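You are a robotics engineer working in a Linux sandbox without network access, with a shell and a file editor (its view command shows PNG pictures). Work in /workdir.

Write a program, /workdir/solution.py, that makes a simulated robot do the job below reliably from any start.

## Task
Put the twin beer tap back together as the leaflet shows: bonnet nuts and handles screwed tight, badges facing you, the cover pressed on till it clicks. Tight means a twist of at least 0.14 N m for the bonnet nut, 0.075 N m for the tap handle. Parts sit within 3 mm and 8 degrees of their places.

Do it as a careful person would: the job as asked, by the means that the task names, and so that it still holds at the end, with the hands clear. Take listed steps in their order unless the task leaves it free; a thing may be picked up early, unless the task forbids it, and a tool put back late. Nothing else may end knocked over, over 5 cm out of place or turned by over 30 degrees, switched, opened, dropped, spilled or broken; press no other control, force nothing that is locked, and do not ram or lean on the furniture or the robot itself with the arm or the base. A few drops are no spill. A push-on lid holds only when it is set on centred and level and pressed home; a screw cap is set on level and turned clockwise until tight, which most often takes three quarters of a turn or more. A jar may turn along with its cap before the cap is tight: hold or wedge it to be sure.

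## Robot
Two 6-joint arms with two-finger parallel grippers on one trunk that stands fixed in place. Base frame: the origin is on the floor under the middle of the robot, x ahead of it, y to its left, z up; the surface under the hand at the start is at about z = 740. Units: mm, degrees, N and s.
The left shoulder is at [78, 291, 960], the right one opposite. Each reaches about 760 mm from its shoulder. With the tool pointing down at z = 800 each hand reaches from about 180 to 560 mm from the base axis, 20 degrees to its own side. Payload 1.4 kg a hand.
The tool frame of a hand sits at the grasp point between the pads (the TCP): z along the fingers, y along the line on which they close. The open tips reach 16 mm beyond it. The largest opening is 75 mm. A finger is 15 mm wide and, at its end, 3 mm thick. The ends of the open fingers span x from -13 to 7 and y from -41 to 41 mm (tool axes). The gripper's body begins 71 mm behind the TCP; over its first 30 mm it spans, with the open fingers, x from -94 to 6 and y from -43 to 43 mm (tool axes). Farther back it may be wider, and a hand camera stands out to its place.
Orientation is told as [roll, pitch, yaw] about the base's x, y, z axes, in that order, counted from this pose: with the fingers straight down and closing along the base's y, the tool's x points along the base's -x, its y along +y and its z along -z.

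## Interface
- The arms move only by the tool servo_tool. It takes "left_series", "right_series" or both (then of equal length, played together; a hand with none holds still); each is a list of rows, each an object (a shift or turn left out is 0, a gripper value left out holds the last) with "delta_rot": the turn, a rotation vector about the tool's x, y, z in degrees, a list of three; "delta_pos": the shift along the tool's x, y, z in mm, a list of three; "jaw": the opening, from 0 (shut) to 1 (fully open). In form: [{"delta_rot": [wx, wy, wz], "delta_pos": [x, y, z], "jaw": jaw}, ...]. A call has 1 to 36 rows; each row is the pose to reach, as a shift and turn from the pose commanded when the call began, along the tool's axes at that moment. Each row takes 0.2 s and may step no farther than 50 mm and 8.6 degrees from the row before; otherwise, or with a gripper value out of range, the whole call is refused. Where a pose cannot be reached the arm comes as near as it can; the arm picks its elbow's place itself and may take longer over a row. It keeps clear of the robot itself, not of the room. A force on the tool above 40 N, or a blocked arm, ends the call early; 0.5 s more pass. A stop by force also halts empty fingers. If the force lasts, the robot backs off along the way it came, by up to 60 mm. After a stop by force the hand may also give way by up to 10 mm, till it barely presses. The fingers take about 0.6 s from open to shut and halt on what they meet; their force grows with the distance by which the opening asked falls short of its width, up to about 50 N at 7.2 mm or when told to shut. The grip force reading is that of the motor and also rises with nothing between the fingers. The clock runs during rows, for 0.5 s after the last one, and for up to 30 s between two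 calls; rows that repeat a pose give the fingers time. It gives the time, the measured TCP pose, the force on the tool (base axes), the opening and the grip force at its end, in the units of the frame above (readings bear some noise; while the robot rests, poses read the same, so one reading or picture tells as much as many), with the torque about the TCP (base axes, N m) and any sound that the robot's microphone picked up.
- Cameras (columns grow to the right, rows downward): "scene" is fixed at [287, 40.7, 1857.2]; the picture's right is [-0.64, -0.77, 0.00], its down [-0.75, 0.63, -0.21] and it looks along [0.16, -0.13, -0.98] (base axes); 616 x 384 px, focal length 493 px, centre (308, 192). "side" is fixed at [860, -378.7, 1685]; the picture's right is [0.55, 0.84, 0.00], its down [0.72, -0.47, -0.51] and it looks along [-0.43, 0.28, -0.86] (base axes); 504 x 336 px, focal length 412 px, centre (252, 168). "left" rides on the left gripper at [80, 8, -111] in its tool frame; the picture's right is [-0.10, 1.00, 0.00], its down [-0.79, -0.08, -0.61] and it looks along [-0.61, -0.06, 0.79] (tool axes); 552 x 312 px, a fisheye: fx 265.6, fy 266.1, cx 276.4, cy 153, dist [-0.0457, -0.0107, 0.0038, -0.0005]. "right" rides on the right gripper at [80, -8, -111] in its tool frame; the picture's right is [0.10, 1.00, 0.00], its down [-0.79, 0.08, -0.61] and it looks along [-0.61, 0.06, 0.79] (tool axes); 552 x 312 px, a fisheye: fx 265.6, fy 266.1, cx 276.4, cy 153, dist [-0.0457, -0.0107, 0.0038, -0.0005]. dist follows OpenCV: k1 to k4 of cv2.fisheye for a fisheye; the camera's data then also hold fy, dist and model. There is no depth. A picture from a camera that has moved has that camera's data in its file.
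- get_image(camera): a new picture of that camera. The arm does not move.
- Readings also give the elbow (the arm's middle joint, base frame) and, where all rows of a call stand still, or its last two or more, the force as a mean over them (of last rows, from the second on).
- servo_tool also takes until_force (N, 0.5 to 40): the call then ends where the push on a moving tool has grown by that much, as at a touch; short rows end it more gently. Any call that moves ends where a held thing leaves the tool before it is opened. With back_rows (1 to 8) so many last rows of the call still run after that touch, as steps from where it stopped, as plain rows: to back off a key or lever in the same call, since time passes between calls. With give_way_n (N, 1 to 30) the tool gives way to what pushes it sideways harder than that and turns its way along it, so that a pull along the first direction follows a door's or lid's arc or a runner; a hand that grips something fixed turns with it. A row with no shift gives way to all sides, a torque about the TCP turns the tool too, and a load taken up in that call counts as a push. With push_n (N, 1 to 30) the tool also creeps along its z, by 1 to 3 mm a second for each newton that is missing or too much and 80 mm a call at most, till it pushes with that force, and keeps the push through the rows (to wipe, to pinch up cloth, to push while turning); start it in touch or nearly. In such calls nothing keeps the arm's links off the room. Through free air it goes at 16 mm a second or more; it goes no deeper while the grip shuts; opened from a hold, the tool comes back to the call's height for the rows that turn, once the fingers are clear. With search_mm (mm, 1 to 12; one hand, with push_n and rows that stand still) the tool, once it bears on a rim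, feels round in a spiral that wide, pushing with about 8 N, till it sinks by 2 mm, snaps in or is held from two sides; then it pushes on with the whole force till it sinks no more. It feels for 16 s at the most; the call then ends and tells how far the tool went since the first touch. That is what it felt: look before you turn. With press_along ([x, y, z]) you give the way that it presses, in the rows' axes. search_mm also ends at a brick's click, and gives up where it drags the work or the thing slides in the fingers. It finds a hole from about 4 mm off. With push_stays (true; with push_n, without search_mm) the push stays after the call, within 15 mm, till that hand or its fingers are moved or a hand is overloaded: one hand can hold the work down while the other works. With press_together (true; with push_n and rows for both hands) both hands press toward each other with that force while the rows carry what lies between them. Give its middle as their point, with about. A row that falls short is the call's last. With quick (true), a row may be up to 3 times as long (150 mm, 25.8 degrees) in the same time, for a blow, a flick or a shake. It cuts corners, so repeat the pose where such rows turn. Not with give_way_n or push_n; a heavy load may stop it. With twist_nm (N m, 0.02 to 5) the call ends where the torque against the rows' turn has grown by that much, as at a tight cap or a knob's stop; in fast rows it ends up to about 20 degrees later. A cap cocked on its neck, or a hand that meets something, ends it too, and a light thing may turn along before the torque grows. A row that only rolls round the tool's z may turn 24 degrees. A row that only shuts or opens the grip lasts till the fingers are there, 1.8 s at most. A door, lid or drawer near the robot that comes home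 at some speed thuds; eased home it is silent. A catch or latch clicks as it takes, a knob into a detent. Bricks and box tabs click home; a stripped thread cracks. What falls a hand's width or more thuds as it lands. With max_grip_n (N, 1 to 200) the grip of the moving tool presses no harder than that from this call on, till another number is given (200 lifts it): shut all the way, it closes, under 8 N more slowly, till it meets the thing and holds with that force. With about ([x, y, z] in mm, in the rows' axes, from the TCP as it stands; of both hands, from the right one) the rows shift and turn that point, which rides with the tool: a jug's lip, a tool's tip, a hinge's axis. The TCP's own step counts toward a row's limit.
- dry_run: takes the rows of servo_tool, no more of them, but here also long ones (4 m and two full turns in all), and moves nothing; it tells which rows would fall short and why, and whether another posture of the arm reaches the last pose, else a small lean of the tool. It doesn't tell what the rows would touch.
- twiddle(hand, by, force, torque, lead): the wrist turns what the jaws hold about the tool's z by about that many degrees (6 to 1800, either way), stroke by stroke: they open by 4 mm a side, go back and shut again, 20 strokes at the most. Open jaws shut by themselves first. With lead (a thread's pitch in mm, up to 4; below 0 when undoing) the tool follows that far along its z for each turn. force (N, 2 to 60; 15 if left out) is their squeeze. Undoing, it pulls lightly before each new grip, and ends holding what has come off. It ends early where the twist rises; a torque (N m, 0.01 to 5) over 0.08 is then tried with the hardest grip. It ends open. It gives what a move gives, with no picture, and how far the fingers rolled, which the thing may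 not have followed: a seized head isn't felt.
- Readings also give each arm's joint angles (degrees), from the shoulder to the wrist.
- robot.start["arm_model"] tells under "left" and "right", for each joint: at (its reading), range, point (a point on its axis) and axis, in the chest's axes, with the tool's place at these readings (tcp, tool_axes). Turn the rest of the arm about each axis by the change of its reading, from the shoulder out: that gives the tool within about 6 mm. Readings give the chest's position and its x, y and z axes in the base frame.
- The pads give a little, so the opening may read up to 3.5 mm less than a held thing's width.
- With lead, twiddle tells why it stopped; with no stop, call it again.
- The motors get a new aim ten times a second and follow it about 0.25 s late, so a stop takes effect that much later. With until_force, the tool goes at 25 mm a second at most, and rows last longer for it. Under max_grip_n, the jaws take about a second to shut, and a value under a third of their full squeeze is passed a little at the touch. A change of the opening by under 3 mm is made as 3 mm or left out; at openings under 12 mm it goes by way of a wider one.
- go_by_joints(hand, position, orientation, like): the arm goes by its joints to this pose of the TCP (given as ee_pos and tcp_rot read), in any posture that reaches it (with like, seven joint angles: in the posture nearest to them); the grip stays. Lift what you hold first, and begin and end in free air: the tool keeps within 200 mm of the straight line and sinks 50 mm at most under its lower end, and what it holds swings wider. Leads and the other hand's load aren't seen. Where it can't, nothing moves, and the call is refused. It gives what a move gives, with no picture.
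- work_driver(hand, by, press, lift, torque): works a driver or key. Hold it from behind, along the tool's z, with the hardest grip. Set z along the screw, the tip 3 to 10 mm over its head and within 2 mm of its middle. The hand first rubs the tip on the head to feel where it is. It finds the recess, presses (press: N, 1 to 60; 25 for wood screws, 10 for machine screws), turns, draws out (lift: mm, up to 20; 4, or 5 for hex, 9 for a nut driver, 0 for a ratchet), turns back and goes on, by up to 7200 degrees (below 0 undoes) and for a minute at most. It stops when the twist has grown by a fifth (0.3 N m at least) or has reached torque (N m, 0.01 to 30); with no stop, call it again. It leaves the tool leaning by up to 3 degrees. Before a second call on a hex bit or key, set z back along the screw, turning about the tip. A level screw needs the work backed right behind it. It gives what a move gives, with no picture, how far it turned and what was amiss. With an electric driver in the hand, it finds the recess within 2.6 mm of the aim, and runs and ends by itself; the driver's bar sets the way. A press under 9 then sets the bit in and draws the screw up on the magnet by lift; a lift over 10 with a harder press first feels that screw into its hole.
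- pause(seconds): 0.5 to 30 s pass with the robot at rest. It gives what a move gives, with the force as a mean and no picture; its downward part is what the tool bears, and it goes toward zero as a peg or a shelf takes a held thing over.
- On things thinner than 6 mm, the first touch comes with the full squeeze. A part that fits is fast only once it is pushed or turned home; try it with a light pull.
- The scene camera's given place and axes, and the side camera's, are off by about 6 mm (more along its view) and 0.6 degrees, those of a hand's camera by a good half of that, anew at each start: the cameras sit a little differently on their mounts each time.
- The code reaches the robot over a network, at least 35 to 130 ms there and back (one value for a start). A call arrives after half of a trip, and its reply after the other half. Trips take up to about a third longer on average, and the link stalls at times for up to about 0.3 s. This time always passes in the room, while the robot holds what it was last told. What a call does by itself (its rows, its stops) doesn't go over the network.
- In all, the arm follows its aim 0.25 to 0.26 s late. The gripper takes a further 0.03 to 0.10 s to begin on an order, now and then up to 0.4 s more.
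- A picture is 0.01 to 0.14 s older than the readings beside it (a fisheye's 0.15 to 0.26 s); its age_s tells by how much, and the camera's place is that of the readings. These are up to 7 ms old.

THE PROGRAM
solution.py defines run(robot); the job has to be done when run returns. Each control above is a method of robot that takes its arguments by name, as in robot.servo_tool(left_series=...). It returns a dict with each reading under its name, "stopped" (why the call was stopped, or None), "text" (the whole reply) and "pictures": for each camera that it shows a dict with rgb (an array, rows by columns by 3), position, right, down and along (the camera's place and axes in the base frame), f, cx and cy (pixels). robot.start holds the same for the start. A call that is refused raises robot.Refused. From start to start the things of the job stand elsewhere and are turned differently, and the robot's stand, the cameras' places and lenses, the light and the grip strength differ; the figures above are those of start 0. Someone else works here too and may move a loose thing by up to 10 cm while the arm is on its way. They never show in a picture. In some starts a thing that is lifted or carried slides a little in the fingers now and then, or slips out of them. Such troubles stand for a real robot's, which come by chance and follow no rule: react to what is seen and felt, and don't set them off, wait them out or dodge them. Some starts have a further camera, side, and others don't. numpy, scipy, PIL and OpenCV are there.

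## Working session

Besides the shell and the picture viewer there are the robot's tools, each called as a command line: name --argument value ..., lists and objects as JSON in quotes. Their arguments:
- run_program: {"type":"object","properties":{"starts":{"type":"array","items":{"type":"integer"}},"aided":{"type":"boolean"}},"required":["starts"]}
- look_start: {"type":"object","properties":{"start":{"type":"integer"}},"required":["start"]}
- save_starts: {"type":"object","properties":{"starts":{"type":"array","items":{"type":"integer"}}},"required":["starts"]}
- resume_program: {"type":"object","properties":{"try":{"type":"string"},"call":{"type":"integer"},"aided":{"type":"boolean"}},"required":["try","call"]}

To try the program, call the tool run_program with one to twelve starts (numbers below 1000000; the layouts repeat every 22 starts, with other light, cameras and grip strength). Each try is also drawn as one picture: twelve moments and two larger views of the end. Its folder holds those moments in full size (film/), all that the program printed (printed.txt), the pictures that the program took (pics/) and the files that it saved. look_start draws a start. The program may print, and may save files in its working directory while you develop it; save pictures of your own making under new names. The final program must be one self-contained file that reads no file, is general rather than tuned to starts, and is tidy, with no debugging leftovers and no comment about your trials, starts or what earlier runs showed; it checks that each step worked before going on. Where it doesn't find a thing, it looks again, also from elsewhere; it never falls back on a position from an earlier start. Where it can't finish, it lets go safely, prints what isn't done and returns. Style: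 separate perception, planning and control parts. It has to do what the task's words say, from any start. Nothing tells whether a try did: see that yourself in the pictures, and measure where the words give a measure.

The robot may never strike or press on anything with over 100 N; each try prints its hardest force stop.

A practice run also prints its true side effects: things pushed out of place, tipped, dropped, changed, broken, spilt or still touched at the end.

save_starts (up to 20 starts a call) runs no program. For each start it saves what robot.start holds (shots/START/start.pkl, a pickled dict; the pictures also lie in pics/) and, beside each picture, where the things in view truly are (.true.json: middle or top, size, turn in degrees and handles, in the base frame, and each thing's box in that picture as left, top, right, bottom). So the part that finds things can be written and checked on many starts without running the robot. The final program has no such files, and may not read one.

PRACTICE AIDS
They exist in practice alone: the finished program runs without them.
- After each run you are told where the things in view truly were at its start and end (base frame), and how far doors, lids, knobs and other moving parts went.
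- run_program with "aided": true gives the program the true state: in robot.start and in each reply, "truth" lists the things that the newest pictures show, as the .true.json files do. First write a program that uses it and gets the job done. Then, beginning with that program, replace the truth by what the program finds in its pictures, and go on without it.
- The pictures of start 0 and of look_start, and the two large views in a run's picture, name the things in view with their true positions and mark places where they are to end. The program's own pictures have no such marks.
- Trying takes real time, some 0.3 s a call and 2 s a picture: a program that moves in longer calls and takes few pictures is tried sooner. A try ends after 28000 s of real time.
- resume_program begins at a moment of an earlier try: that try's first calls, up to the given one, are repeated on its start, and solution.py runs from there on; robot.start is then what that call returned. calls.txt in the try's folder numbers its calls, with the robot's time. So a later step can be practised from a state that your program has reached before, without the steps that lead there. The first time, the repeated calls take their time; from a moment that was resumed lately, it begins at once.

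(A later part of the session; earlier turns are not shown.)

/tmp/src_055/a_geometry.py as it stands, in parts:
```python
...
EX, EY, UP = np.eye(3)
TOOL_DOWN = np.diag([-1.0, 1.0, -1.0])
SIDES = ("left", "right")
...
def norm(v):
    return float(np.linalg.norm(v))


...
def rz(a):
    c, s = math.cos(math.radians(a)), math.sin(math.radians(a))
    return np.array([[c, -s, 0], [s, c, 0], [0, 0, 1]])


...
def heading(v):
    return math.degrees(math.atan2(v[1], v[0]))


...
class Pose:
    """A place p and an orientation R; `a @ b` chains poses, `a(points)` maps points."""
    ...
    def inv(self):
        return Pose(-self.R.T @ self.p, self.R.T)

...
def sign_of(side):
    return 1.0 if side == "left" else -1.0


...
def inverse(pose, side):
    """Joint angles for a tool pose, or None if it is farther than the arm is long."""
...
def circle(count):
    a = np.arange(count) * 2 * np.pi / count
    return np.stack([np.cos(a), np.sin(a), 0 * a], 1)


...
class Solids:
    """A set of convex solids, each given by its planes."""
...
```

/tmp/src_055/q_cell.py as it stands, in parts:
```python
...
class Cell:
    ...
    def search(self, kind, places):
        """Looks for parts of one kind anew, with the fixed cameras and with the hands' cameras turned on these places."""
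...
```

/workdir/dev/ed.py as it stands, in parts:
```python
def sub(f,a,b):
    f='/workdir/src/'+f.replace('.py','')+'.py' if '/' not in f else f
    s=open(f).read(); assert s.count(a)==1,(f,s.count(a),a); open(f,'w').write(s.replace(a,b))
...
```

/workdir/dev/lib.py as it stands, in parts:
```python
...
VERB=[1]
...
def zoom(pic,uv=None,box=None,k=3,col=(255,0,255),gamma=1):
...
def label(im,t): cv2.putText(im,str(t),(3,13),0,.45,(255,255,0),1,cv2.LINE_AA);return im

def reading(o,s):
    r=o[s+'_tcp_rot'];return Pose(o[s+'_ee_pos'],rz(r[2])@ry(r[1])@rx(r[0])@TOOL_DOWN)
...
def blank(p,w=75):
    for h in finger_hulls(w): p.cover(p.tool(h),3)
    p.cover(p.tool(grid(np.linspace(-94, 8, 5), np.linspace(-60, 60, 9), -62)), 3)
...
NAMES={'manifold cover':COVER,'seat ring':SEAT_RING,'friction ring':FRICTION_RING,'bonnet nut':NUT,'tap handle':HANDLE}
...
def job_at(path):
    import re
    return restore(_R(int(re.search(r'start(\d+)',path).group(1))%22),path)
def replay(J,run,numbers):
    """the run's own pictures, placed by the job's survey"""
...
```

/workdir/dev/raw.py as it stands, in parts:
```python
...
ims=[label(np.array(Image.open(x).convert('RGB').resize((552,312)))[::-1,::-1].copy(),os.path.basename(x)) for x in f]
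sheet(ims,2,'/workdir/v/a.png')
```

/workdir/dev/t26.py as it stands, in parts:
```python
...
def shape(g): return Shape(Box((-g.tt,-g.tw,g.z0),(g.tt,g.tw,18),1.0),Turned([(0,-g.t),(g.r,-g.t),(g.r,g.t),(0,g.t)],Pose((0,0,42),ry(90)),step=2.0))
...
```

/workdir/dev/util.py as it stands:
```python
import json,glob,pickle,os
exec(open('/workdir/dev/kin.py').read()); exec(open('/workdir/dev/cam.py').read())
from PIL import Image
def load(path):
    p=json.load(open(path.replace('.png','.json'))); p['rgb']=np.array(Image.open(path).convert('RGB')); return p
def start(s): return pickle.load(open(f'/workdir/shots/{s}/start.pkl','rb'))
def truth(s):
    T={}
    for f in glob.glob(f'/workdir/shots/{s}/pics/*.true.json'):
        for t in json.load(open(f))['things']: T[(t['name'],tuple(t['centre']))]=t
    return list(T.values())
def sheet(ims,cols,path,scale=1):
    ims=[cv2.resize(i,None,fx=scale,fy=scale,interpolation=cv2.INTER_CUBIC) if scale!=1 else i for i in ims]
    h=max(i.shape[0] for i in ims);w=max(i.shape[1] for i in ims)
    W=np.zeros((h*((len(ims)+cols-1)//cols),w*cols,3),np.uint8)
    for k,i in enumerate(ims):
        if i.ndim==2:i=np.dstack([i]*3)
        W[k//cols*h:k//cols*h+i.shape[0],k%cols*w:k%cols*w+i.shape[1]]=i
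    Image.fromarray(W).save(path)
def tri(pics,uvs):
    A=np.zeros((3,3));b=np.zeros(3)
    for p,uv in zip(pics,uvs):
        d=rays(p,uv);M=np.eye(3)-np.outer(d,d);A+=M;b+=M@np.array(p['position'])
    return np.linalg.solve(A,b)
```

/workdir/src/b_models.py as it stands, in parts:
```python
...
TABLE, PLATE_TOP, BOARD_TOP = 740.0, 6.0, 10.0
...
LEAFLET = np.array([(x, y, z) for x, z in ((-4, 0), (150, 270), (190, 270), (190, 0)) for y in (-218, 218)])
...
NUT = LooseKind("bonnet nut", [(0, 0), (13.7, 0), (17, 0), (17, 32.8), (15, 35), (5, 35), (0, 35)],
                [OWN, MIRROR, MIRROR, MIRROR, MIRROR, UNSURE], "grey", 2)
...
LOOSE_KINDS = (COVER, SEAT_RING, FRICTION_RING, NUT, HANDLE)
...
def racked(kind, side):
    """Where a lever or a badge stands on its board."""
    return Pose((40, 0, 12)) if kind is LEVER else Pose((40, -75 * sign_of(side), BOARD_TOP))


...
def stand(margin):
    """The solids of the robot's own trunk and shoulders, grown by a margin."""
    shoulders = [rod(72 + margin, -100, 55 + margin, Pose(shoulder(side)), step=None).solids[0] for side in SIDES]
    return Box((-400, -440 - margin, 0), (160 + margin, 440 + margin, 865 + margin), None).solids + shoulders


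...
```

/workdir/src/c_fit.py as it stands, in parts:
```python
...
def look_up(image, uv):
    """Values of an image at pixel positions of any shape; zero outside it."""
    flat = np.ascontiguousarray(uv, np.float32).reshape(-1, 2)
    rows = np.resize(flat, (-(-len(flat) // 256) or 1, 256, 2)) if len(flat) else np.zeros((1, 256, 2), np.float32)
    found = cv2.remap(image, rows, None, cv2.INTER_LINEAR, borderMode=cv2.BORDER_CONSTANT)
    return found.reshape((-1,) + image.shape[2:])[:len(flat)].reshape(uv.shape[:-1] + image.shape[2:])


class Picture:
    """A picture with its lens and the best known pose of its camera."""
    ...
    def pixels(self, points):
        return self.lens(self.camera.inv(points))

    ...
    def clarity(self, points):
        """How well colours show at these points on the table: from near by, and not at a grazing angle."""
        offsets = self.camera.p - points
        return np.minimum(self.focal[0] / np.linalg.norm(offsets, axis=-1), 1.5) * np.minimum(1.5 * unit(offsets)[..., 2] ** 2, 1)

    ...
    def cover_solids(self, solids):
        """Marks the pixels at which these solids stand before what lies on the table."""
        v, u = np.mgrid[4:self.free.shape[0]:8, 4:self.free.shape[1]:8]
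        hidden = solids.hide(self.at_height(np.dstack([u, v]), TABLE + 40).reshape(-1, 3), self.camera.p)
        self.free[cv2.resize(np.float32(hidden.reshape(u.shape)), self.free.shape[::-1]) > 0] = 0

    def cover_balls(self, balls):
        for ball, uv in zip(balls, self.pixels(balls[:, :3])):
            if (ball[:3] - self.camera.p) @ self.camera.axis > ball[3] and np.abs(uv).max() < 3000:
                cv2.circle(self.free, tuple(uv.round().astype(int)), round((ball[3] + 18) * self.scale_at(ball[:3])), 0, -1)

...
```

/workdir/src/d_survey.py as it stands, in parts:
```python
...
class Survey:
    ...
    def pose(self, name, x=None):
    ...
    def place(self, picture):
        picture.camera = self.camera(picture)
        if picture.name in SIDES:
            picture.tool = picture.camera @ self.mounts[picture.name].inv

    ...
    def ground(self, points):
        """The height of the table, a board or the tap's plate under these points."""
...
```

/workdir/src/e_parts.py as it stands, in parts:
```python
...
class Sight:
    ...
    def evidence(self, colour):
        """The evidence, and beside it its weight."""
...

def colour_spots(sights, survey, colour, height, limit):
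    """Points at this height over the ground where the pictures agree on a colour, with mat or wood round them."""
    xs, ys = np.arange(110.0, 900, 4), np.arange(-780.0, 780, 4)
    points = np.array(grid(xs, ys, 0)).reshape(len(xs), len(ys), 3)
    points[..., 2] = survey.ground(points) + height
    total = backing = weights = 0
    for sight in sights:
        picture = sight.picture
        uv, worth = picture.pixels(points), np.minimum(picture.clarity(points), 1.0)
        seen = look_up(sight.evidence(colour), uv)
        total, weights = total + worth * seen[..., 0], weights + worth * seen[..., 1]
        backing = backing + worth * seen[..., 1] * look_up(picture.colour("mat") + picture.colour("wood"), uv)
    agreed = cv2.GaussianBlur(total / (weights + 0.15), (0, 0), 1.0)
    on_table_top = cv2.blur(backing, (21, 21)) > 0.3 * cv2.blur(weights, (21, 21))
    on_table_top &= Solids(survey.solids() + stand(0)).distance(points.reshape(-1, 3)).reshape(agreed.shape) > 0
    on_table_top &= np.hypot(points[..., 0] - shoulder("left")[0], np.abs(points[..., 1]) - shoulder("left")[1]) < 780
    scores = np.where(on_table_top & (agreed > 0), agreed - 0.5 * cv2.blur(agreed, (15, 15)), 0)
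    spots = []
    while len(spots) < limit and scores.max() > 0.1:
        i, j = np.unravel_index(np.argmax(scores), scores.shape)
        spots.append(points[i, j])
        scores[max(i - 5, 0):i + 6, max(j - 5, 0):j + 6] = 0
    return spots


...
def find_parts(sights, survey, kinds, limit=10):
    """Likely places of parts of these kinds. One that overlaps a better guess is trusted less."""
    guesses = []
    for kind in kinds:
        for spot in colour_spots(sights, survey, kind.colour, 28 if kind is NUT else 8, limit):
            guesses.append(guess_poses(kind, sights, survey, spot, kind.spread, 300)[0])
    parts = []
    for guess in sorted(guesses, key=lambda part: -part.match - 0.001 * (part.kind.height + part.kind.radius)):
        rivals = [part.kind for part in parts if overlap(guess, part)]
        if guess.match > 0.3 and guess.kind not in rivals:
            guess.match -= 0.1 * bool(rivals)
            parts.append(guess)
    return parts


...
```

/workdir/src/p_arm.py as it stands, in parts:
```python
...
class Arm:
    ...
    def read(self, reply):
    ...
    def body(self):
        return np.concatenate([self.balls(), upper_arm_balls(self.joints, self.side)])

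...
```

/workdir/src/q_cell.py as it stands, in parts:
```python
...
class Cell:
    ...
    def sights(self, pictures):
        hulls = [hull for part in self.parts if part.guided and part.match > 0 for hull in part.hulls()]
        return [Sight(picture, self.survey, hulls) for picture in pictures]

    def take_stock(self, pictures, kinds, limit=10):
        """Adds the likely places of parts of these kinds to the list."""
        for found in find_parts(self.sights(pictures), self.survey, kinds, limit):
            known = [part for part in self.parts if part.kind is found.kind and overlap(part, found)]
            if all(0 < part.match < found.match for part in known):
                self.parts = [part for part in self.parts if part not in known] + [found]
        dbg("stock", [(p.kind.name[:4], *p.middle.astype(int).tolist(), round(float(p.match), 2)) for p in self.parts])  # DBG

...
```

```bash
cd /workdir && cat > /tmp/a.py <<'E'
from lib import *
J=job_at('063_start21/cp_13.pkl');C=J.cell;S=C.survey
P=replay(J,'063_start21',[5,6,7,8,12,15,17,20,22,25,27,33,35,38,40,43,45,48,50]) if 0 else replay(J,'063_start21',[5,6,12,15,17,20,22,25,27,35,38,40,43,45,48,50])
print(S.pose('tap').p,heading(S.pose('tap').R[:,0]))
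t=np.array([564,27,746.])+S.pose('tap').p*[1,1,0]-[532,-110,0]
ims=[]
for s in C.sights(P):
    p=s.picture;uv=p.pixels(t);e=s.evidence('white')
    print(p.no,p.name,uv,p.clarity(t),look_up(e,p.pixels(t+np.r_[7*circle(6)]+5*UP)).T.round(1).tolist())
    if 0<uv[0]<p.rgb.shape[1] and 0<uv[1]<p.rgb.shape[0]:
        b=(uv[0]-25,uv[1]-25,uv[0]+25,uv[1]+25)
        im=zoom(p,uv[None],b,3);q=Picture(p.name,dict(p.data,rgb=np.dstack([255*np.clip(-e[...,0],0,1),255*np.clip(e[...,0],0,1),0*e[...,0]]).astype(np.uint8)))
        ims.append(label(np.vstack([im,zoom(q,uv[None],b,3)]),p.no))
sheet(ims,8,'/workdir/v/a.png')
print(np.array(colour_spots(C.sights(P),S,'white',8,25)))
E
rm -f v/a.png; dev/py /tmp/a.py
```

```text
Traceback (most recent call last):
  File "/tmp/a.py", line 2, in <module>
    J=job_at('063_start21/cp_13.pkl');C=J.cell;S=C.survey
  File "/workdir/dev/lib.py", line 64, in job_at
    return restore(_R(int(re.search(r'start(\d+)',path).group(1))%22),path)
                   ~~^^^^^^^^^^^^^^^^^^^^^^^^^^^^^^^^^^^^^^^^^^^^^^^^
  File "/workdir/dev/lib.py", line 60, in __init__
    def __init__(s,n): s.start=start(n); s.Refused=Exception
                               ~~~~~^^^
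  File "<string>", line 3, in start
FileNotFoundError: [Errno 2] No such file or directory: '/workdir/shots/21/start.pkl'
```

View /workdir/v/a.png

```text
The path /workdir/v/a.png does not exist. Please provide a valid path.
```

save_starts --starts '[21]'

```text
shots/21: start.pkl, pics/000_scene.true.json, pics/000_right.true.json, pics/000_left.true.json, pics/000_side.true.json
```

```bash
cd /workdir && rm -f v/a.png; dev/py /tmp/a.py
```

```text
improve scene doubt 0.2 ['tap', 'left board', 'right board'] [[194.0, 272.0], [60.0, 79.0], [49.0, 70.0]]
improve side doubt 0.3 ['tap', 'left board', 'right board'] [[62.0, 204.0], [39.0, 53.0], [41.0, 62.0]]
improve side doubt 0.3 ['left board', 'right board'] [[39.0, 53.0], [41.0, 62.0]]
improve left doubt 1.4 ['tap', 'left board', 'right board'] [[144.0, 274.0], [41.0, 81.0], [27.0, 45.0]]
improve left doubt 1.5 ['tap', 'left board', 'right board'] [[110.0, 311.0], [67.0, 107.0], [31.0, 48.0]]
improve left doubt 1.5 ['left board', 'right board'] [[67.0, 107.0], [31.0, 48.0]]
improve left doubt 2.0 ['tap', 'left board', 'right board'] [[305.0, 460.0], [0.0, 0.0], [47.0, 75.0]]
improve left doubt 2.1 ['tap', 'left board', 'right board'] [[303.0, 493.0], [35.0, 67.0], [64.0, 104.0]]
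improve left doubt 2.2 ['tap', 'left board', 'right board'] [[312.0, 484.0], [0.0, 0.0], [29.0, 44.0]]
improve left doubt 2.6 ['tap', 'left board', 'right board'] [[341.0, 550.0], [0.0, 0.0], [50.0, 71.0]]
improve left doubt 1.6 ['tap', 'left board', 'right board'] [[141.0, 356.0], [99.0, 136.0], [30.0, 46.0]]
improve left doubt 1.7 ['left board', 'right board'] [[99.0, 135.0], [30.0, 46.0]]
improve right doubt 1.3 ['tap', 'left board', 'right board'] [[271.0, 415.0], [14.0, 28.0], [73.0, 128.0]]
improve right doubt 1.4 ['tap', 'left board', 'right board'] [[292.0, 441.0], [58.0, 89.0], [5.0, 7.0]]
improve right doubt 1.9 ['tap', 'left board', 'right board'] [[347.0, 504.0], [30.0, 49.0], [0.0, 0.0]]
improve right doubt 2.0 ['tap', 'left board', 'right board'] [[363.0, 572.0], [63.0, 97.0], [40.0, 69.0]]
improve right doubt 2.3 ['tap', 'left board', 'right board'] [[328.0, 558.0], [52.0, 83.0], [5.0, 6.0]]
improve right doubt 1.6 ['tap', 'left board', 'right board'] [[329.0, 538.0], [65.0, 100.0], [3.0, 4.0]]
improve right doubt 1.7 ['tap', 'left board', 'right board'] [[257.0, 407.0], [5.0, 6.0], [108.0, 161.0]]
[ 532.42 -108.78  740.  ] 0.20805952088660765
5 scene [348.49 285.14] 0.39516082730992336 [[0.8999999761581421, 1.0, 1.0, 1.0, 1.0, 1.0], [1.0, 1.0, 1.0, 1.0, 1.0, 1.0]]
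6 side [247.28 151.07] 0.23308171047850815 [[0.0, 0.0, 0.0, 0.0, 0.0, 0.0], [0.0, 0.0, 0.0, 0.0, 0.0, 0.0]]
12 left [169.17 197.71] 0.23504087045211383 [[-0.0, -0.0, -0.0, -0.0, -0.0, -0.0], [0.0, 0.0, 0.0, 0.0, 0.0, 0.0]]
15 left [233.77 170.58] 0.31344540385325126 [[0.0, 0.0, -0.0, -0.0, -0.0, 0.0], [0.0, 0.0, 0.0, 0.0, 0.0, 0.0]]
17 left [380.83  26.13] 0.6425579079266227 [[0.8999999761581421, 0.800000011920929, 1.0, 0.800000011920929, 1.0, 1.0], [1.0, 1.0, 1.0, 1.0, 1.0, 1.0]]
20 left [383.92  63.63] 0.3426892565364077 [[1.0, 1.0, 1.0, 1.0, 1.0, 1.0], [1.0, 1.0, 1.0, 1.0, 1.0, 1.0]]
22 left [374.8  -28.95] 0.9171665340463595 [[0.0, 0.0, 0.0, 0.0, 0.0, 0.0], [0.0, 0.0, 0.0, 0.0, 0.0, 0.0]]
25 left [414.31  13.79] 0.3639697072973166 [[1.0, 1.0, 1.0, 1.0, 1.0, 1.0], [1.0, 1.0, 1.0, 1.0, 1.0, 1.0]]
27 left [226.55 144.21] 0.09078142312602884 [[-0.0, -0.0, -0.0, -0.0, -0.0, -0.0], [0.0, 0.0, 0.0, 0.0, 0.0, 0.0]]
35 right [485.92 150.07] 0.16978037078633554 [[0.0, 0.0, 0.0, 0.0, 0.0, 0.0], [0.0, 0.0, 0.0, 0.0, 0.0, 0.0]]
38 right [322.11 122.28] 0.34757978035166975 [[0.0, 0.0, 0.0, 0.0, 0.0, 0.0], [0.0, 0.0, 0.0, 0.0, 0.0, 0.0]]
40 right [282.03 116.52] 0.23040835131158874 [[0.0, 0.0, 0.0, 0.0, 0.0, 0.0], [0.0, 0.0, 0.0, 0.0, 0.0, 0.0]]
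43 right [375.63  96.26] 0.27882870643734387 [[1.0, 1.0, 1.0, 1.0, 1.0, 1.0], [1.0, 1.0, 1.0, 1.0, 1.0, 1.0]]
45 right [337.26  96.87] 0.13422657446771186 [[-0.0, -0.0, -0.0, -0.0, -0.0, -0.0], [0.0, 0.0, 0.0, 0.0, 0.0, 0.0]]
48 right [334.18 141.99] 0.4995170943960121 [[0.0, 0.0, 0.0, 0.0, 0.0, 0.0], [0.0, 0.0, 0.0, 0.0, 0.0, 0.0]]
50 right [508.59 156.26] 0.04568565326331801 [[0.30000001192092896, -1.0, 1.0, 0.800000011920929, 0.20000000298023224, 1.0], [1.0, 1.0, 1.0, 1.0, 1.0, 1.0]]
[[ 442.  -572.   748. ]
 [ 486.  -160.   753.6]
 [ 110.  -532.   748. ]
 [ 310.   -88.   748. ]
 [ 110.  -612.   748. ]
 [ 110.  -576.   748. ]
 [ 110.  -700.   748. ]
 [ 110.  -724.   748. ]
 [ 322.    56.   748. ]
 [ 482.   -64.   753.6]
 [ 110.  -636.   748. ]
 [ 550.  -184.   753.6]
 [ 278.   316.   748. ]
 [ 486.  -208.   753.6]
 [ 110.  -668.   748. ]
 [ 482.  -124.   753.6]
 [ 502.   -16.   753.6]
 [ 554.  -212.   753.6]
 [ 210.  -380.   748. ]
 [ 566.    24.   748. ]
 [ 110.  -748.   748. ]
 [ 510.  -204.   753.6]
 [ 162.   256.   748. ]
 [ 162.   196.   748. ]
 [ 478.   -12.   753.6]]
```

View /workdir/v/a.png

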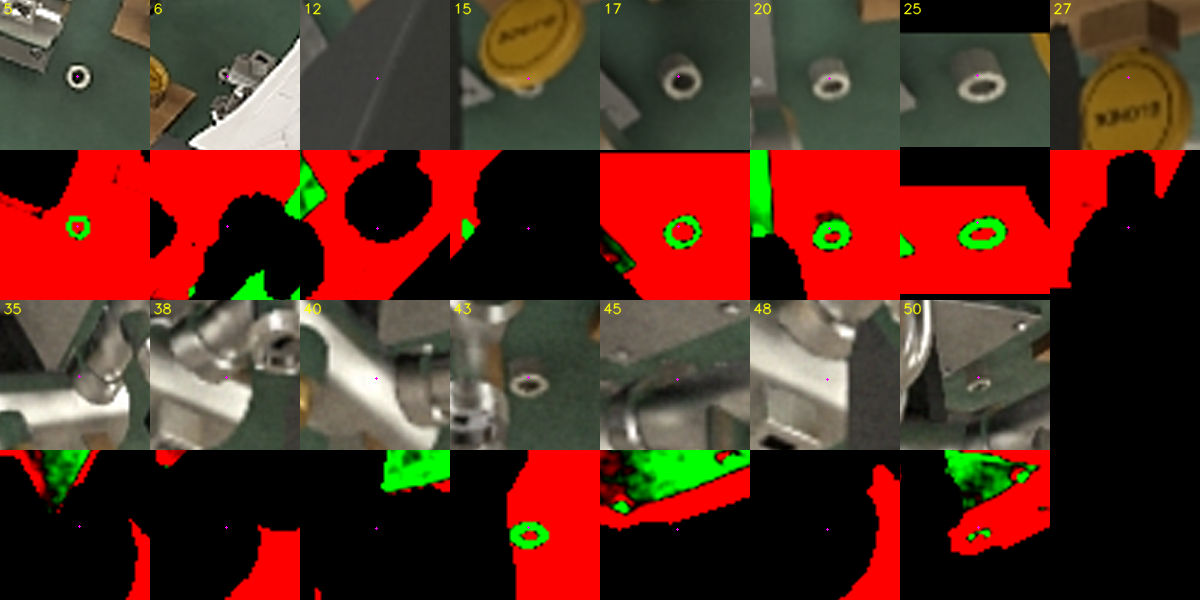

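```bash
cd /workdir && for s in $(seq 0 21); do ls -d runs/*_start$s/cp_13.pkl 2>/dev/null | tr '\n' ' ' | sed 's/runs\///g; s/\/cp_13.pkl//g'; echo " <- $s"; done; du -sh runs; df -h /workdir | tail -1; ls runs/063_start21 | grep -v "^s_"; head -c 600 shots/21/pics/000_scene.true.json; sed -n '/^class Survey/,$p' src/d_survey.py
```

```text
 <- 0
051_start1 052_start1 055_start1 056_start1 060_start1  <- 1
046_start2 047_start2 050_start2  <- 2
051_start3  <- 3
052_start4 063_start4  <- 4
052_start5 055_start5 056_start5 060_start5  <- 5
050_start6 052_start6  <- 6
051_start7 055_start7 056_start7 060_start7  <- 7
063_start8  <- 8
046_start9 047_start9 050_start9  <- 9
052_start10  <- 10
063_start11  <- 11
055_start12 056_start12  <- 12
050_start13  <- 13
050_start14  <- 14
 <- 15
055_start16 056_start16 060_start16  <- 16
 <- 17
051_start18 052_start18 055_start18 056_start18 060_start18 063_start18  <- 18
063_start19  <- 19
060_start20  <- 20
063_start21  <- 21
5.2G	runs
/dev/vda        252G  6.8G   75G   9% /
calls.txt
cp_11.pkl
cp_12.pkl
cp_13.pkl
film
film.png
log.txt
pics
printed.txt
snaps.pkl
solution.py
{"time_s": 0.0, "things": [{"name": "seat ring", "centre": [564.0, 27.0, 746.0], "size": [18.0, 18.0, 12.0], "yaw": 13.0, "tilt": 0, "foot_top_z": [740.0, 752.0], "box": [345, 282, 353, 289]}, {"name": "ball lever", "centre": [487.0, 155.0, 788.0], "size": [18.0, 18.0, 72.0], "yaw": -90.0, "tilt": 0, "foot_top_z": [752.0, 824.0], "box": [408, 271, 417, 279]}, {"name": "friction ring", "centre": [405.0, 298.0, 744.0], "size": [21.0, 21.0, 9.0], "yaw": 40.0, "tilt": 0, "foot_top_z": [740.0, 749.0], "box": [469, 260, 479, 269]}, {"name": "beer badge", "centre": [487.0, 80.0, 783.0], "size": [50.0class Survey:
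    """One estimate, improved by every picture, of where things are and how the arms' readings err.

    An arm's errors are six lasting joint offsets, six that fade as the joint moves, a shift of the fingers,
    a shift and tilt of its base, and the sag of its wrist. A lever in the tap may tilt about its ball.
    One part at a time is followed, lying or in a hand.
    """

    ARM = [1.2, 1.2, 1.2, 1.8, 1.8, 2.5, 0.2, 0.15, 0.15, 0.25, 0.25, 0.25, 2, 1, 2, 8, 5, 3, 0.5, 0.8, 0.5]
    CAMERA, THING = [6, 6, 9, 0.6, 0.6, 0.6], [25, 25, 4]
    DEVIATIONS = {"left": ARM, "right": ARM, "scene": CAMERA, "side": CAMERA,
                  "tap": THING, "left board": THING, "right board": THING, "part": [5] * 6, "part size": [0.015],
                  "left lever": [1, 1], "right lever": [1, 1]}
    SLOTS = slots({name: len(deviations) for name, deviations in DEVIATIONS.items()})
    FADING, SAG, WRIST_STOP, SLIDE = 12.0, 0.7, 86.5, [3.5, 0.3, 3.5, 1, 8, 1]

    def __init__(self):
        self.covariance = np.diag(np.concatenate(list(self.DEVIATIONS.values())) ** 2)
        self.x = np.zeros(len(self.covariance))
        self.shapes = {"tap": TAP, "left board": BOARDS["left"], "right board": BOARDS["right"]}
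        self.mounts, self.joints, self.known, self.furniture = {}, {}, [], {}
        self.leaflet, self.bare, self.part_pose, self.holder = None, None, Pose(), None

    def state(self, name, x=None):
        return (self.x if x is None else x)[self.SLOTS[name]]

    def pose(self, name, x=None):
        state = self.state(name, x)
        if name == "part":
            return self.frame(self.holder, x) @ nudged_pose(self.part_pose, state)
        if name.endswith("lever"):
            seat = seat_of(LEVER, name.split()[0])
            return self.pose("tap", x) @ seat.turned(ry(state[0]) @ rx(state[1]), seat(BALL))
        return on_table(*state)

    def frame(self, hand, x=None):
        return self.tool(hand, self.joints[hand], x) if hand else Pose()

    @property
    def held(self):
        """The pose of the followed part in the tool that holds it."""
        return nudged_pose(self.part_pose, self.state("part"))

    def _fade(self, side, shares, deviations):
        kept, play = np.ones(len(self.x)), self.SLOTS[side][6:12]
        kept[play] = shares
        self.x *= kept
        self.covariance *= np.outer(kept, kept)
        self.covariance[play, play] += np.square(deviations) * (1 - kept[play] ** 2)

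    def moved(self, side, joints):
        """Lets the passing part of the joint offsets fade with the way that each joint has gone."""
        self._fade(side, np.exp(-np.abs(joints - self.joints.get(side, joints)) / self.FADING), self.ARM[6:12])
        self.joints[side] = joints

    def strained(self, side, scale):
        """Allows for the arm's having bent under a load, or having sprung back if the scale is 1."""
        self._fade(side, 0.0, scale * np.array(self.ARM[6:12]))

    def _offsets(self, joints, error):
        offsets = error[:6] + error[6:12]
        offsets[3] += (self.SAG + error[20]) * math.sin(math.radians(joints[1:4].sum()))
        return offsets

    @staticmethod
    def _base(side, error):
        return Pose(error[15:18]).turned(rx(error[18]) @ ry(error[19]), shoulder(side))

    def tool(self, side, joints, x=None):
        """The true pose of a tool whose joints read like this."""
        error = self.state(side, x)
        return self._base(side, error) @ forward(joints + self._offsets(joints, error), side) @ Pose(error[12:15])

    def joints_for(self, side, pose):
        """What the joints read when the tool truly has this pose; None if the arm is too short."""
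        error = self.state(side)
        joints = inverse(self._base(side, error).inv @ pose @ Pose(-error[12:15]), side)
        return None if joints is None else joints - self._offsets(joints - self._offsets(joints, error), error)

    def joint_room(self, side, joints):
        """Degrees left to the nearest limit of the readings, or to the true stop of the wrist's pitch."""
        if joints is None:
            return joint_room(joints)
        return min(joint_room(joints), self.WRIST_STOP - abs((joints + self._offsets(joints, self.state(side)))[3]))

    def camera(self, picture, x=None):
        if picture.name in SIDES:
            return self.tool(picture.name, picture.joints, x) @ self.mounts[picture.name]
        return nudged_pose(picture.given, self.state(picture.name, x))

    def place(self, picture):
        picture.camera = self.camera(picture)
        if picture.name in SIDES:
            picture.tool = picture.camera @ self.mounts[picture.name].inv

    def solids(self):
        found = [solid for name in self.known for solid in self.shapes[name].at(self.pose(name))]
        return found + [solid for solids in self.furniture.values() for solid in solids]

    def ground(self, points):
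        """The height of the table, a board or the tap's plate under these points."""
        heights = np.full(points.shape[:-1], TABLE)
        for name in (name for name in self.known if not name.endswith("lever")):
            corners, local = self.shapes[name].hulls[0], self.pose(name).inv(points)
            over = ((local > corners[0]) & (local < corners[-1]))[..., :2].all(-1)
            heights[over] = TABLE + corners[-1, 2]
        return heights

    def find_walls(self, pictures):
        """Takes whatever lies beyond the mat's left and right edges for walls."""
        tap, reaches = self.pose("tap"), np.arange(300.0, 1100, 10)
        for s in (1, -1):
            points = tap(np.array(grid(np.arange(-330.0, 200, 25), s * reaches, 0)).reshape(-1, len(reaches), 3))
            seen, green = (votes.sum(0) for votes in self._mat_votes(pictures, points))
            bare = (seen > 4) & (green < 0.3 * seen)
            edges = reaches[:-3][bare[:-3] & bare[1:-2] & bare[3:]]
            dbg("wall", s, edges[:1])  # DBG
            if len(edges):
                wall = Box((-900, s * (edges[0] - 20), 0), (900, s * (edges[0] + 500), 2000), None)
                self.furniture["wall %d" % s] = moved_solids(wall.solids, tap)

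    def find_bare_mat(self, pictures):
        """Notes the points near the robot round which the pictures show the mat."""
        xs, ys = np.arange(180.0, 600, 15), np.arange(-600.0, 600, 15)
        points = np.array(grid(xs, ys, TABLE)).reshape(len(xs), len(ys), 3)
        seen, green = self._mat_votes(pictures, points)
        self.bare = points[cv2.blur(np.float32(green > 0.5 * seen), (7, 7)) > 0.75]

    @staticmethod
    def _mat_votes(pictures, points):
        """In how many pictures each point is in view, and in how many it has the mat's colour."""
        seen = green = 0
        for picture in pictures:
            uv = picture.pixels(points)
            seen, green = seen + look_up(picture.free, uv), green + look_up(picture.free * picture.colour("mat"), uv)
        return seen, green

    def find_tap(self, pictures):
        """Looks for the tap and the leaflet by their colours; tells whether the tap was found."""
        tap, match = place_on_table(pictures, TAP_LOOK, np.arange(-90, 91, 10))
        dbg("tap", tap, match)  # DBG
        if match > 0.4:
            self.reset("tap", tap, [15, 15, 3])
        return match > 0.4

    def find_leaflet(self, pictures):
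        """Looks for the leaflet behind the tap; if it does not show, room is left for one."""
        tap, yaw = self.pose("tap"), self.state("tap")[2]
        place, match = place_on_table(pictures, LEAFLET_LOOK, yaw + np.arange(-30, 31, 10),
                                      lambda places: np.abs(tap.inv(places)[:, :2] - [200, 0]).max(1) < 180)
        edges = LEAFLET_FACE.edges(np.array([-500.0, 0, 500]))
        fitted, _, support = fit_edges(
            lambda x: [picture.camera.inv @ on_table(*x) for picture in pictures],
            lambda _, poses: [Outline(picture, *edges, seen) for picture, seen in zip(pictures, poses)],
            place, information_of([10, 10, 3]), (4, 3, 2, 1.5, 1))
        dbg("leaflet", place, match, fitted, share_of(support))  # DBG
        self.leaflet = (on_table(*fitted) if match > 0.3 else tap @ Pose(120 * EX))(LEAFLET)
        self.furniture["leaflet"] = [hull_planes(self.leaflet)]

    def find_board(self, side, pictures):
        tap, yaw = self.pose("tap"), self.state("tap")[2]
        board, match = place_on_table(pictures, BOARD_LOOK, yaw + np.arange(-50, 51, 10),
                                      lambda places: tap.inv(places)[:, 1] * sign_of(side) > 100)
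        dbg(side, "board", board, match)  # DBG
        if match > 0.4:
            self.reset(side + " board", board, [6, 6, 2.5])

    def find_others(self, pictures):
        """Looks for the boards, the leaflet and the walls."""
        self.known = ["tap"]
        for side in SIDES:
            self.find_board(side, pictures)
        self.find_leaflet([picture for picture in pictures if picture.name not in SIDES])
        self.find_walls(pictures)
        self.find_bare_mat(pictures)

    def reset(self, name, state, deviations):
        slot = self.SLOTS[name]
        self.x[slot], self.covariance[slot], self.covariance[:, slot] = state, 0, 0
        self.loosen(name, deviations)
        if name not in self.known + ["part", "part size"]:
            self.known.append(name)

    def loosen(self, name, deviations):
        """Allows for a thing having moved by about this much."""
        self.covariance[self.SLOTS[name], self.SLOTS[name]] += np.square(deviations)

    def loosen_grip(self, deviations):
        """Allows for the held part having shifted, and turned about the pads, by about this much."""
        change = np.eye(6)
        change[:3, 3:] = np.cross(np.eye(3), np.radians(self.held.p - PADS)).T
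        self.covariance[np.ix_(self.SLOTS["part"], self.SLOTS["part"])] += change @ np.diag(np.square(deviations)) @ change.T

    def follow(self, shape, pose, deviations):
        """Begins to follow a part that lies at about this pose."""
        self.shapes["part"], self.part_pose, self.holder = shape, pose, None
        self.reset("part", 0, deviations)
        self.reset("part size", 0, self.DEVIATIONS["part size"])

    def mount(self, kind, side):
        """Makes a part one with the tap."""
        seat, lever = seat_of(kind, side), side + " lever"
        if kind is LEVER:
            self.shapes[lever] = kind.shape
            self.reset(lever, 0, [5, 1])
        elif kind is HANDLE:
            self.shapes[lever] = Shape(*LEVER.shape.pieces, Fixed(kind.shape, seat_of(LEVER, side).inv @ seat))
        else:
            self.shapes["tap"] = Shape(*self.shapes["tap"].pieces, Fixed(kind.shape, seat))
        if kind in (NUT, HANDLE):
            self.reset(lever, 0, [0.6, 0.6])

    def _slopes(self, measure):
        base = measure(self.x)
        return base, np.array([measure(self.x + 1e-3 * axis) - base for axis in np.eye(len(self.x))]).T * 1e3

    def hand_over(self, hand):
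        """From now on the followed part rides with this hand, or stays where it is if that is None."""
        def relative(x):
            return self.frame(hand, x).inv @ self.pose("part", x)

        pose, change = relative(self.x), np.eye(len(self.x))
        change[self.SLOTS["part"]] = self._slopes(lambda x: twist_between(pose, relative(x)))[1]
        self.covariance = change @ self.covariance @ change.T
        self.part_pose, self.holder, self.x[self.SLOTS["part"]] = pose, hand, 0

    def observe(self, measure, deviations):
        """Takes in that measure(state) is zero, within these deviations."""
        miss, slopes = self._slopes(lambda x: np.atleast_1d(measure(x)))
        spread = slopes @ self.covariance @ slopes.T + np.diag(np.atleast_1d(deviations) ** 2.0)
        gain = np.linalg.solve(spread, slopes @ self.covariance).T
        self.x, self.covariance = self.x - gain @ miss, self.covariance - gain @ spread @ gain.T

    def _problem(self, pictures, names, others=()):
        """The states that bear on these things in these pictures, and the functions that fit_edges needs."""
        owners = {picture.name for picture in pictures} | set(names) | ({self.holder, "part size"} if "part" in names else set())
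        active = np.concatenate([slot for name, slot in self.SLOTS.items() if name in owners])
        fixed = self.solids() + list(others)
        part = self.shapes["part"].at(self.pose("part")) if "part" in names or self.holder else []
        hand = moved_solids(hand_solids(pictures[0].width), self.frame(self.holder)) if self.holder else []
        blockers = {name: Solids(fixed + (hand if name == "part" else part)) for name in names}

        def poses_of(values):
            x = self.x.copy()
            x[active] = values
            things = [self.pose(name, x) for name in names]
            sizes = [1 + self.state("part size", x)[0] * (name == "part") for name in names]
            return [shrunk(self.camera(picture, x).inv @ thing, size, self.shapes[name].middle)
                    for picture in pictures for name, thing, size in zip(names, things, sizes)]

        def outlines_of(_, poses):
            found = []
            for (picture, name), seen in zip(itertools.product(pictures, names), poses):
                points, tangents = self.shapes[name].edges(seen, np.zeros(3))
                keep = ~blockers[name].hide(self.pose(name)(points), self.pose(name)(seen.inv.p), 1.0)
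                found.append(Outline(picture, points[keep], tangents[keep], seen, masked=not (name == "part" and hand)))
            return found

        return active, (poses_of, outlines_of, self.x[active]), self.covariance[np.ix_(active, active)]

    def _update(self, active, values, information):
        before = self.covariance[np.ix_(active, active)]
        gain = np.linalg.solve(before, self.covariance[active]).T
        self.x = self.x + gain @ (values - self.x[active])
        self.covariance = self.covariance - gain @ (before - np.linalg.inv(information)) @ gain.T
        self.covariance = (self.covariance + self.covariance.T) / 2

    def align(self, pictures):
        """Brings the estimate near the truth by matching the tap in several pictures at once; gives the fit."""
        active, problem, covariance = self._problem(pictures, ["tap"])
        prior = np.linalg.inv(covariance)
        values, information, support = fit_edges(*problem, prior, (3.0, 2.0, 1.5, 1.2), search_edges(*problem, covariance))
        dbg("align", [p.name for p in pictures], np.round(support).tolist(), share_of(support))  # DBG
        if share_of(support) > 0.5:
            self._update(active, values, 0.98 * prior + 0.02 * information)
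        return share_of(support)

    def _fit(self, picture, names, others=()):
        """The states that bear on the picture, their best values and information, and each thing's support."""
        active, problem, covariance = self._problem([picture], names, others)
        doubt = edge_doubt(*problem, covariance)
        if doubt is None:
            return None, {}
        start = search_edges(*problem, covariance) if doubt > 3 else None
        values, information, support = fit_edges(*problem, np.linalg.inv(covariance), (3, 2, 1.4, 1, 0.8), start)
        dbg("improve", picture.name, "doubt %.1f" % doubt, list(names), np.round(support).tolist())  # DBG
        return (active, values, information), dict(zip(names, support))

    def improve(self, picture, names=("tap",), others=()):
        """Fits these things to a picture, in which the solids `others` may hide them; gives each one's fit."""
        if picture.name in SIDES:
            self.moved(picture.name, picture.joints)
        estimate, support = self._fit(picture, names, others)
        fits = {name: found / whole for name, (found, whole) in support.items() if whole > 5}
        good = [name for name in names if fits.get(name, 1) >= 0.4]
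        if len(good) < len(names):
            return {**fits, **(self.improve(picture, good, others) if good else {})}
        if estimate:
            self._update(*estimate)
            self.place(picture)
        return fits

    def refind(self, guesses, pictures, others):
        """Follows the part anew from that (pose, deviations) guess which comes to fit the pictures best; gives the fit."""
        before, outcomes = (self.x, self.covariance), []
        for rank, (pose, deviations) in enumerate(guesses):
            self.x, self.covariance = (values.copy() for values in before)
            self.follow(self.shapes["part"], pose, deviations)
            fits = [self.improve(picture, ["part"], others).get("part") for picture in pictures]
            fit = np.mean([fit for fit in fits if fit is not None] or [0.0])
            outcomes.append((fit - 0.03 * rank, self.x, self.covariance, self.part_pose))
        dbg("refind", [round(float(o[0]), 2) for o in outcomes])  # DBG
        fit, self.x, self.covariance, self.part_pose = max(outcomes, key=first)
        return fit

    def check_hold(self, picture, fresh):
        """Fits the held part to a picture, and gives the fit.

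        Every picture shows it alike, so one counts only if the grip is fresh or the part has clearly slid.
        """
        firm, support = self._fit(picture, ["part"])
        found, whole = support.get("part", (0.0, 1.0))
        for scale in (1, 3) if found < 0.45 * whole else (1,):
            kept = self.covariance.copy()
            self.loosen_grip(np.multiply(self.SLIDE, scale))
            loose, support = self._fit(picture, ["part"])
            found_loose, whole_loose = support.get("part", (0.0, 1.0))
            dbg("slide?", scale, found, whole, found_loose, whole_loose, loose and loose[1][-7:-1] - self.state("part"))  # DBG
            if found_loose > 1.1 * found + 3 and found_loose > 0.47 * whole_loose:
                dbg("SLID")  # DBG
                self._update(*loose)
                return found_loose / whole_loose
            self.covariance = kept
        if fresh and found > 0.4 * whole:
            self._update(*firm)
        return found / (whole + 1e-6)
```

```bash
cd /workdir && cat > dev/t26.py <<'E'
from lib import *
import re
# stock benchmark: t26.py [kinds] [layouts]
VERB[0]=0
RUNS={1:'060',2:'050',3:'051',4:'063',5:'060',6:'052',7:'060',8:'063',9:'050',10:'052',11:'063',12:'056',13:'050',14:'050',16:'060',18:'063',19:'063',20:'060',21:'063'}
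def truth_of(s):
    T={}
    for f in glob.glob('/workdir/shots/%d/pics/*.true.json'%(s%22)):
        for t in json.load(open(f))['things']: T[(t['name'],*t['centre'])]=t
    return list(T.values())
def to_believed(S,T):
    a=[];b=[]
    for t in [t for t in T if t['name']=='parts board']:
        ns=[n for n in ('left board','right board') if n in S.known]
        n=min(ns,key=lambda n:norm(S.pose(n).p[:2]-t['centre'][:2]))
        if norm(S.pose(n).p[:2]-t['centre'][:2])<30: a.append(S.pose(n).p);b.append(np.r_[t['centre'][:2],TABLE])
    a,b=np.array(a),np.array(b);dy=heading(a[1]-a[0])-heading(b[1]-b[0]) if len(a)>1 else 0
    return Pose(a.mean(0),rz(dy))@Pose(-b.mean(0))
def first_pictures(J,run):
    C=J.cell;S=C.survey;d=C.robot.start;gm={k:reading(d,k).inv@Picture(k,d['pictures'][k]).given for k in SIDES};out=[]
    last=int(re.search(r'CHECKPOINT 13 call (\d+)',open('/workdir/runs/%s/log.txt'%run).read()).group(1))
    F=[(int(os.path.basename(f).split('_')[0]),f[:-4].split('_')[-1],f) for f in glob.glob('/workdir/runs/%s/pics/*.png'%run)]
    F=sorted(x for x in F if 2<x[0]<=last);seen={n:0 for n in SIDES}
    for no,n,f in F:
        if n in SIDES:
            seen[n]+=1
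            if seen[n] in(2,3) or C.arms[n] not in C.usable: continue
        p=Picture(n,load(f));p.no=no
        if n in SIDES: p.joints=inverse(p.given@gm[n].inv,n);p.width=75
        S.place(p)
        if n in SIDES: blank(p,75)
        p.cover_solids(Solids(stand(0)))
        for side in SIDES:
            if side!=n:
                a=C.arms[side];a.joints=inverse(Pose((240,290*sign_of(side),1010),TOOL_DOWN),side);p.cover_balls(a.body())
        out.append(p)
    return out
if __name__=='__main__':
    K=[k for k in LOOSE_KINDS if k.name[0] in sys.argv[1]] if len(sys.argv)>1 else LOOSE_KINDS
    for s in map(int,sys.argv[2].split(',')) if len(sys.argv)>2 else RUNS:
        run='%s_start%d'%(RUNS[s],s);J=job_at(run+'/cp_13.pkl');C=J.cell;S=C.survey;T=truth_of(s);G=to_believed(S,T)
        if S.leaflet is None: S.leaflet=(S.pose('tap')@Pose(120*EX))(LEAFLET)
        P=first_pictures(J,run);C.parts=list(C.racked.values());t0=time.time();C.take_stock(P,K);line='%2d %4.1fs'%(s,time.time()-t0)
        for k in K:
            L=sorted([p for p in C.parts if p.kind is k],key=lambda p:-p.match);tr=[G(t['centre']) for t in T if NAMES.get(t['name']) is k]
            ok=[any(norm(p.middle-t)<14 for t in tr) for p in L];n=max([i for i,o in enumerate(ok) if o]+[0])
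            miss=[t.round().tolist() for t in tr if not any(norm(p.middle-t)<14 for p in L)]
            line+=' | %s '%k.name[0]+' '.join(('*' if o else '')+'%d'%(100*p.match) for p,o in list(zip(L,ok))[:n+2])+(' MISS %s'%miss if miss else '')
        print(line,flush=True)
E
(dev/py t26.py csfbh 1,2,3,4,5,6,7,8,9,10 > /tmp/o1 2>&1 & dev/py t26.py csfbh 11,12,13,14,16,18,19,20,21 > /tmp/o2 2>&1; wait); cat /tmp/o1 /tmp/o2
```

```text
 1  6.3s | c *72 54 | s *94 *83 61 | f *86 *81 | b *93 *89 75 | h *83 *83 56
 2  5.6s | c *73 60 | s *85 *85 57 | f *90 *83 | b *92 *84 65 | h *85 *84 81
 3  5.5s | c *86 39 | s *89 *78 59 | f *85 *84 | b *92 *91 60 | h *90 85 MISS [[301.0, -262.0, 756.0]]
 4  4.8s | c *78 42 | s *91 *90 61 | f *91 *86 | b *89 *79 66 | h 83 *67 59 MISS [[358.0, 446.0, 751.0]]
 5  5.7s | c *85 47 | s *81 *73 59 | f *85 *82 | b *95 *86 62 | h *89 78 76 *73 58
 6  5.3s | c *74 60 | s *89 *84 54 | f *83 *82 | b *93 *84 51 | h *85 *81 72
 7  5.8s | c *75 37 | s *82 *80 57 | f *90 *82 | b *90 *89 77 | h *85 81 *78 61
 8  5.5s | c *75 36 | s *88 *85 57 | f *91 *82 | b *93 *78 76 | h *89 *75 73
 9  5.2s | c *80 56 | s *86 *84 52 | f *82 *80 | b *91 *90 78 | h 73 *73 71 MISS [[333.0, 357.0, 755.0]]
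10  5.6s | c *77 51 | s *81 *67 55 | f *82 *75 | b *85 *84 68 | h *88 *74 63
11  5.7s | c *78 53 | s *92 *81 56 | f *88 *85 | b *80 *76 58 | h *88 *76 65
12  5.3s | c *77 49 | s *91 *80 57 | f *85 *85 | b *91 *86 76 | h *88 *76 62
13  5.2s | c *80 62 | s *79 *78 59 | f *80 *78 | b *86 *86 64 | h *77 *67 66
14  5.4s | c *73 71 | s *89 *81 41 | f *84 *79 | b *89 *84 62 | h *80 *74 62
16  6.4s | c *78 44 | s *83 *77 61 | f *86 *85 | b *94 *93 55 | h *83 *78 60
18  5.5s | c *72 44 | s *91 *88 61 | f *85 *62 | b *94 *90 71 | h *89 *84 46
19  5.2s | c *75 42 | s *88 *70 61 | f *85 *81 | b *92 *92 65 | h *82 *72 63
20  5.6s | c *73 58 | s *73 *68 66 | f *87 *84 | b *82 *81 72 | h *82 *78 77
21  5.3s | c *65 48 | s *80 66 MISS [[564.0, 28.0, 746.0]] | f *88 *85 | b *87 *85 57 | h *88 *76 69
```

```bash
cd /workdir && cat > /tmp/e.py <<'E'
from ed import *
sub('e_parts.py','''def colour_spots(sights, survey, colour, height, limit):
    """Points at this height over the ground where the pictures agree on a colour, with mat or wood round them."""''','''def colour_spots(sights, survey, kind, limit):
    """Points where the pictures agree on a patch of a part's colour, no wider than the part, with mat or wood round it."""''')
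sub('e_parts.py','survey.ground(points) + height','survey.ground(points) + (28 if kind is NUT else 8)')
sub('e_parts.py','''        seen = look_up(sight.evidence(colour), uv)
        total,''','''        seen = look_up(sight.evidence(kind.colour), uv)
        total,''')
sub('e_parts.py','''    agreed = cv2.GaussianBlur(total / (weights + 0.15), (0, 0), 1.0)
''','''    agreed = cv2.morphologyEx(np.float32(total / (weights + 0.15)), cv2.MORPH_CLOSE, np.ones((3, 3)))
    agreed = cv2.GaussianBlur(agreed, (0, 0), 1.0)
    wider = cv2.getStructuringElement(cv2.MORPH_ELLIPSE, (2 * round(kind.radius / 4) + 5,) * 2)
''')
sub('e_parts.py','''agreed - 0.5 * cv2.blur(agreed, (15, 15)), 0)''','''agreed - cv2.morphologyEx(agreed, cv2.MORPH_OPEN, wider), 0)''')
sub('e_parts.py','''colour_spots(sights, survey, kind.colour, 28 if kind is NUT else 8, limit)''','''colour_spots(sights, survey, kind, limit)''')
sub('q_cell.py','limit=10','limit=14')
E
cat dev/ed.py; dev/py /tmp/e.py; (dev/py t26.py csfbh 1,2,3,4,5,6,7,8,9,10 > /tmp/o1 2>&1 & dev/py t26.py csfbh 11,12,13,14,16,18,19,20,21 > /tmp/o2 2>&1; wait); cat /tmp/o1 /tmp/o2
```

```text
def sub(f,a,b):
    f='/workdir/src/'+f.replace('.py','')+'.py' if '/' not in f else f
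    s=open(f).read(); assert s.count(a)==1,(f,s.count(a),a); open(f,'w').write(s.replace(a,b))
def cut(f,a,b,new):
    "replace from a up to (not including) b; b None = to the end"
    f='/workdir/src/'+f.replace('.py','')+'.py' if '/' not in f else f
    s=open(f).read(); assert s.count(a)==1,(f,s.count(a),a); i=s.index(a); j=len(s) if b is None else s.index(b,i); open(f,'w').write(s[:i]+new+s[j:])
 1  7.2s | c *74 54 | s *94 *83 63 | f *84 *81 | b *93 *90 75 | h *83 *83 61
 2  6.7s | c *82 60 | s *85 *85 58 | f *90 *83 | b *92 *84 65 | h *88 *84 64
 3  6.8s | c *86 46 | s *89 *78 62 | f *85 *84 | b *93 *91 69 | h *90 85 MISS [[301.0, -262.0, 756.0]]
 4  6.3s | c *78 52 | s *90 *90 61 | f *91 *86 | b *89 *79 65 | h 82 *67 59 MISS [[358.0, 446.0, 751.0]]
 5  7.3s | c *83 48 | s *81 *73 59 | f *85 *82 | b *95 *86 66 | h *90 78 *71 58
 6  6.9s | c *73 61 | s *89 *83 54 | f *83 *82 | b *93 *84 51 | h *85 *81 70
 7  7.3s | c *75 51 | s *82 *80 57 | f *90 *82 | b *90 *89 56 | h 86 *85 *78 65
 8  6.5s | c *74 34 | s *88 *85 56 | f *91 *82 | b *93 *78 75 | h *88 *75 73
 9  6.2s | c *80 54 | s *86 *84 68 | f *82 *80 | b *91 *90 78 | h 73 *73 71 MISS [[333.0, 357.0, 755.0]]
10  6.7s | c *77 51 | s *81 58 *57 55 | f *82 *75 | b *85 *84 69 | h *88 *74 61
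11  7.0s | c *78 53 | s *92 *81 58 | f *88 *85 | b *83 *76 60 | h *88 *76 69
12  6.9s | c *77 50 | s *91 *81 57 | f *85 *85 | b *91 *86 63 | h *89 *77 68
13  7.0s | c *80 61 | s *79 *78 58 | f *80 *78 | b *86 *86 64 | h *80 *67 65
14  7.2s | c *73 71 | s *89 *81 58 | f *84 *79 | b *89 *84 57 | h *80 *75 62
16  7.8s | c *78 66 | s *83 *77 61 | f *86 *85 | b *94 *93 54 | h *83 *78 60
18  6.6s | c *72 45 | s *91 *88 61 | f *85 *62 | b *93 *90 61 | h *89 *84 46
19  6.8s | c *75 49 | s *88 *72 66 | f *85 *81 | b *93 *92 59 | h *83 *72 68
20  6.4s | c *83 31 | s *73 *68 68 | f *87 *84 | b *82 *81 64 | h *82 *77 66
21  6.2s | c *66 49 | s *80 66 *55 49 | f *88 *85 | b *87 *85 57 | h *88 *77 71
```

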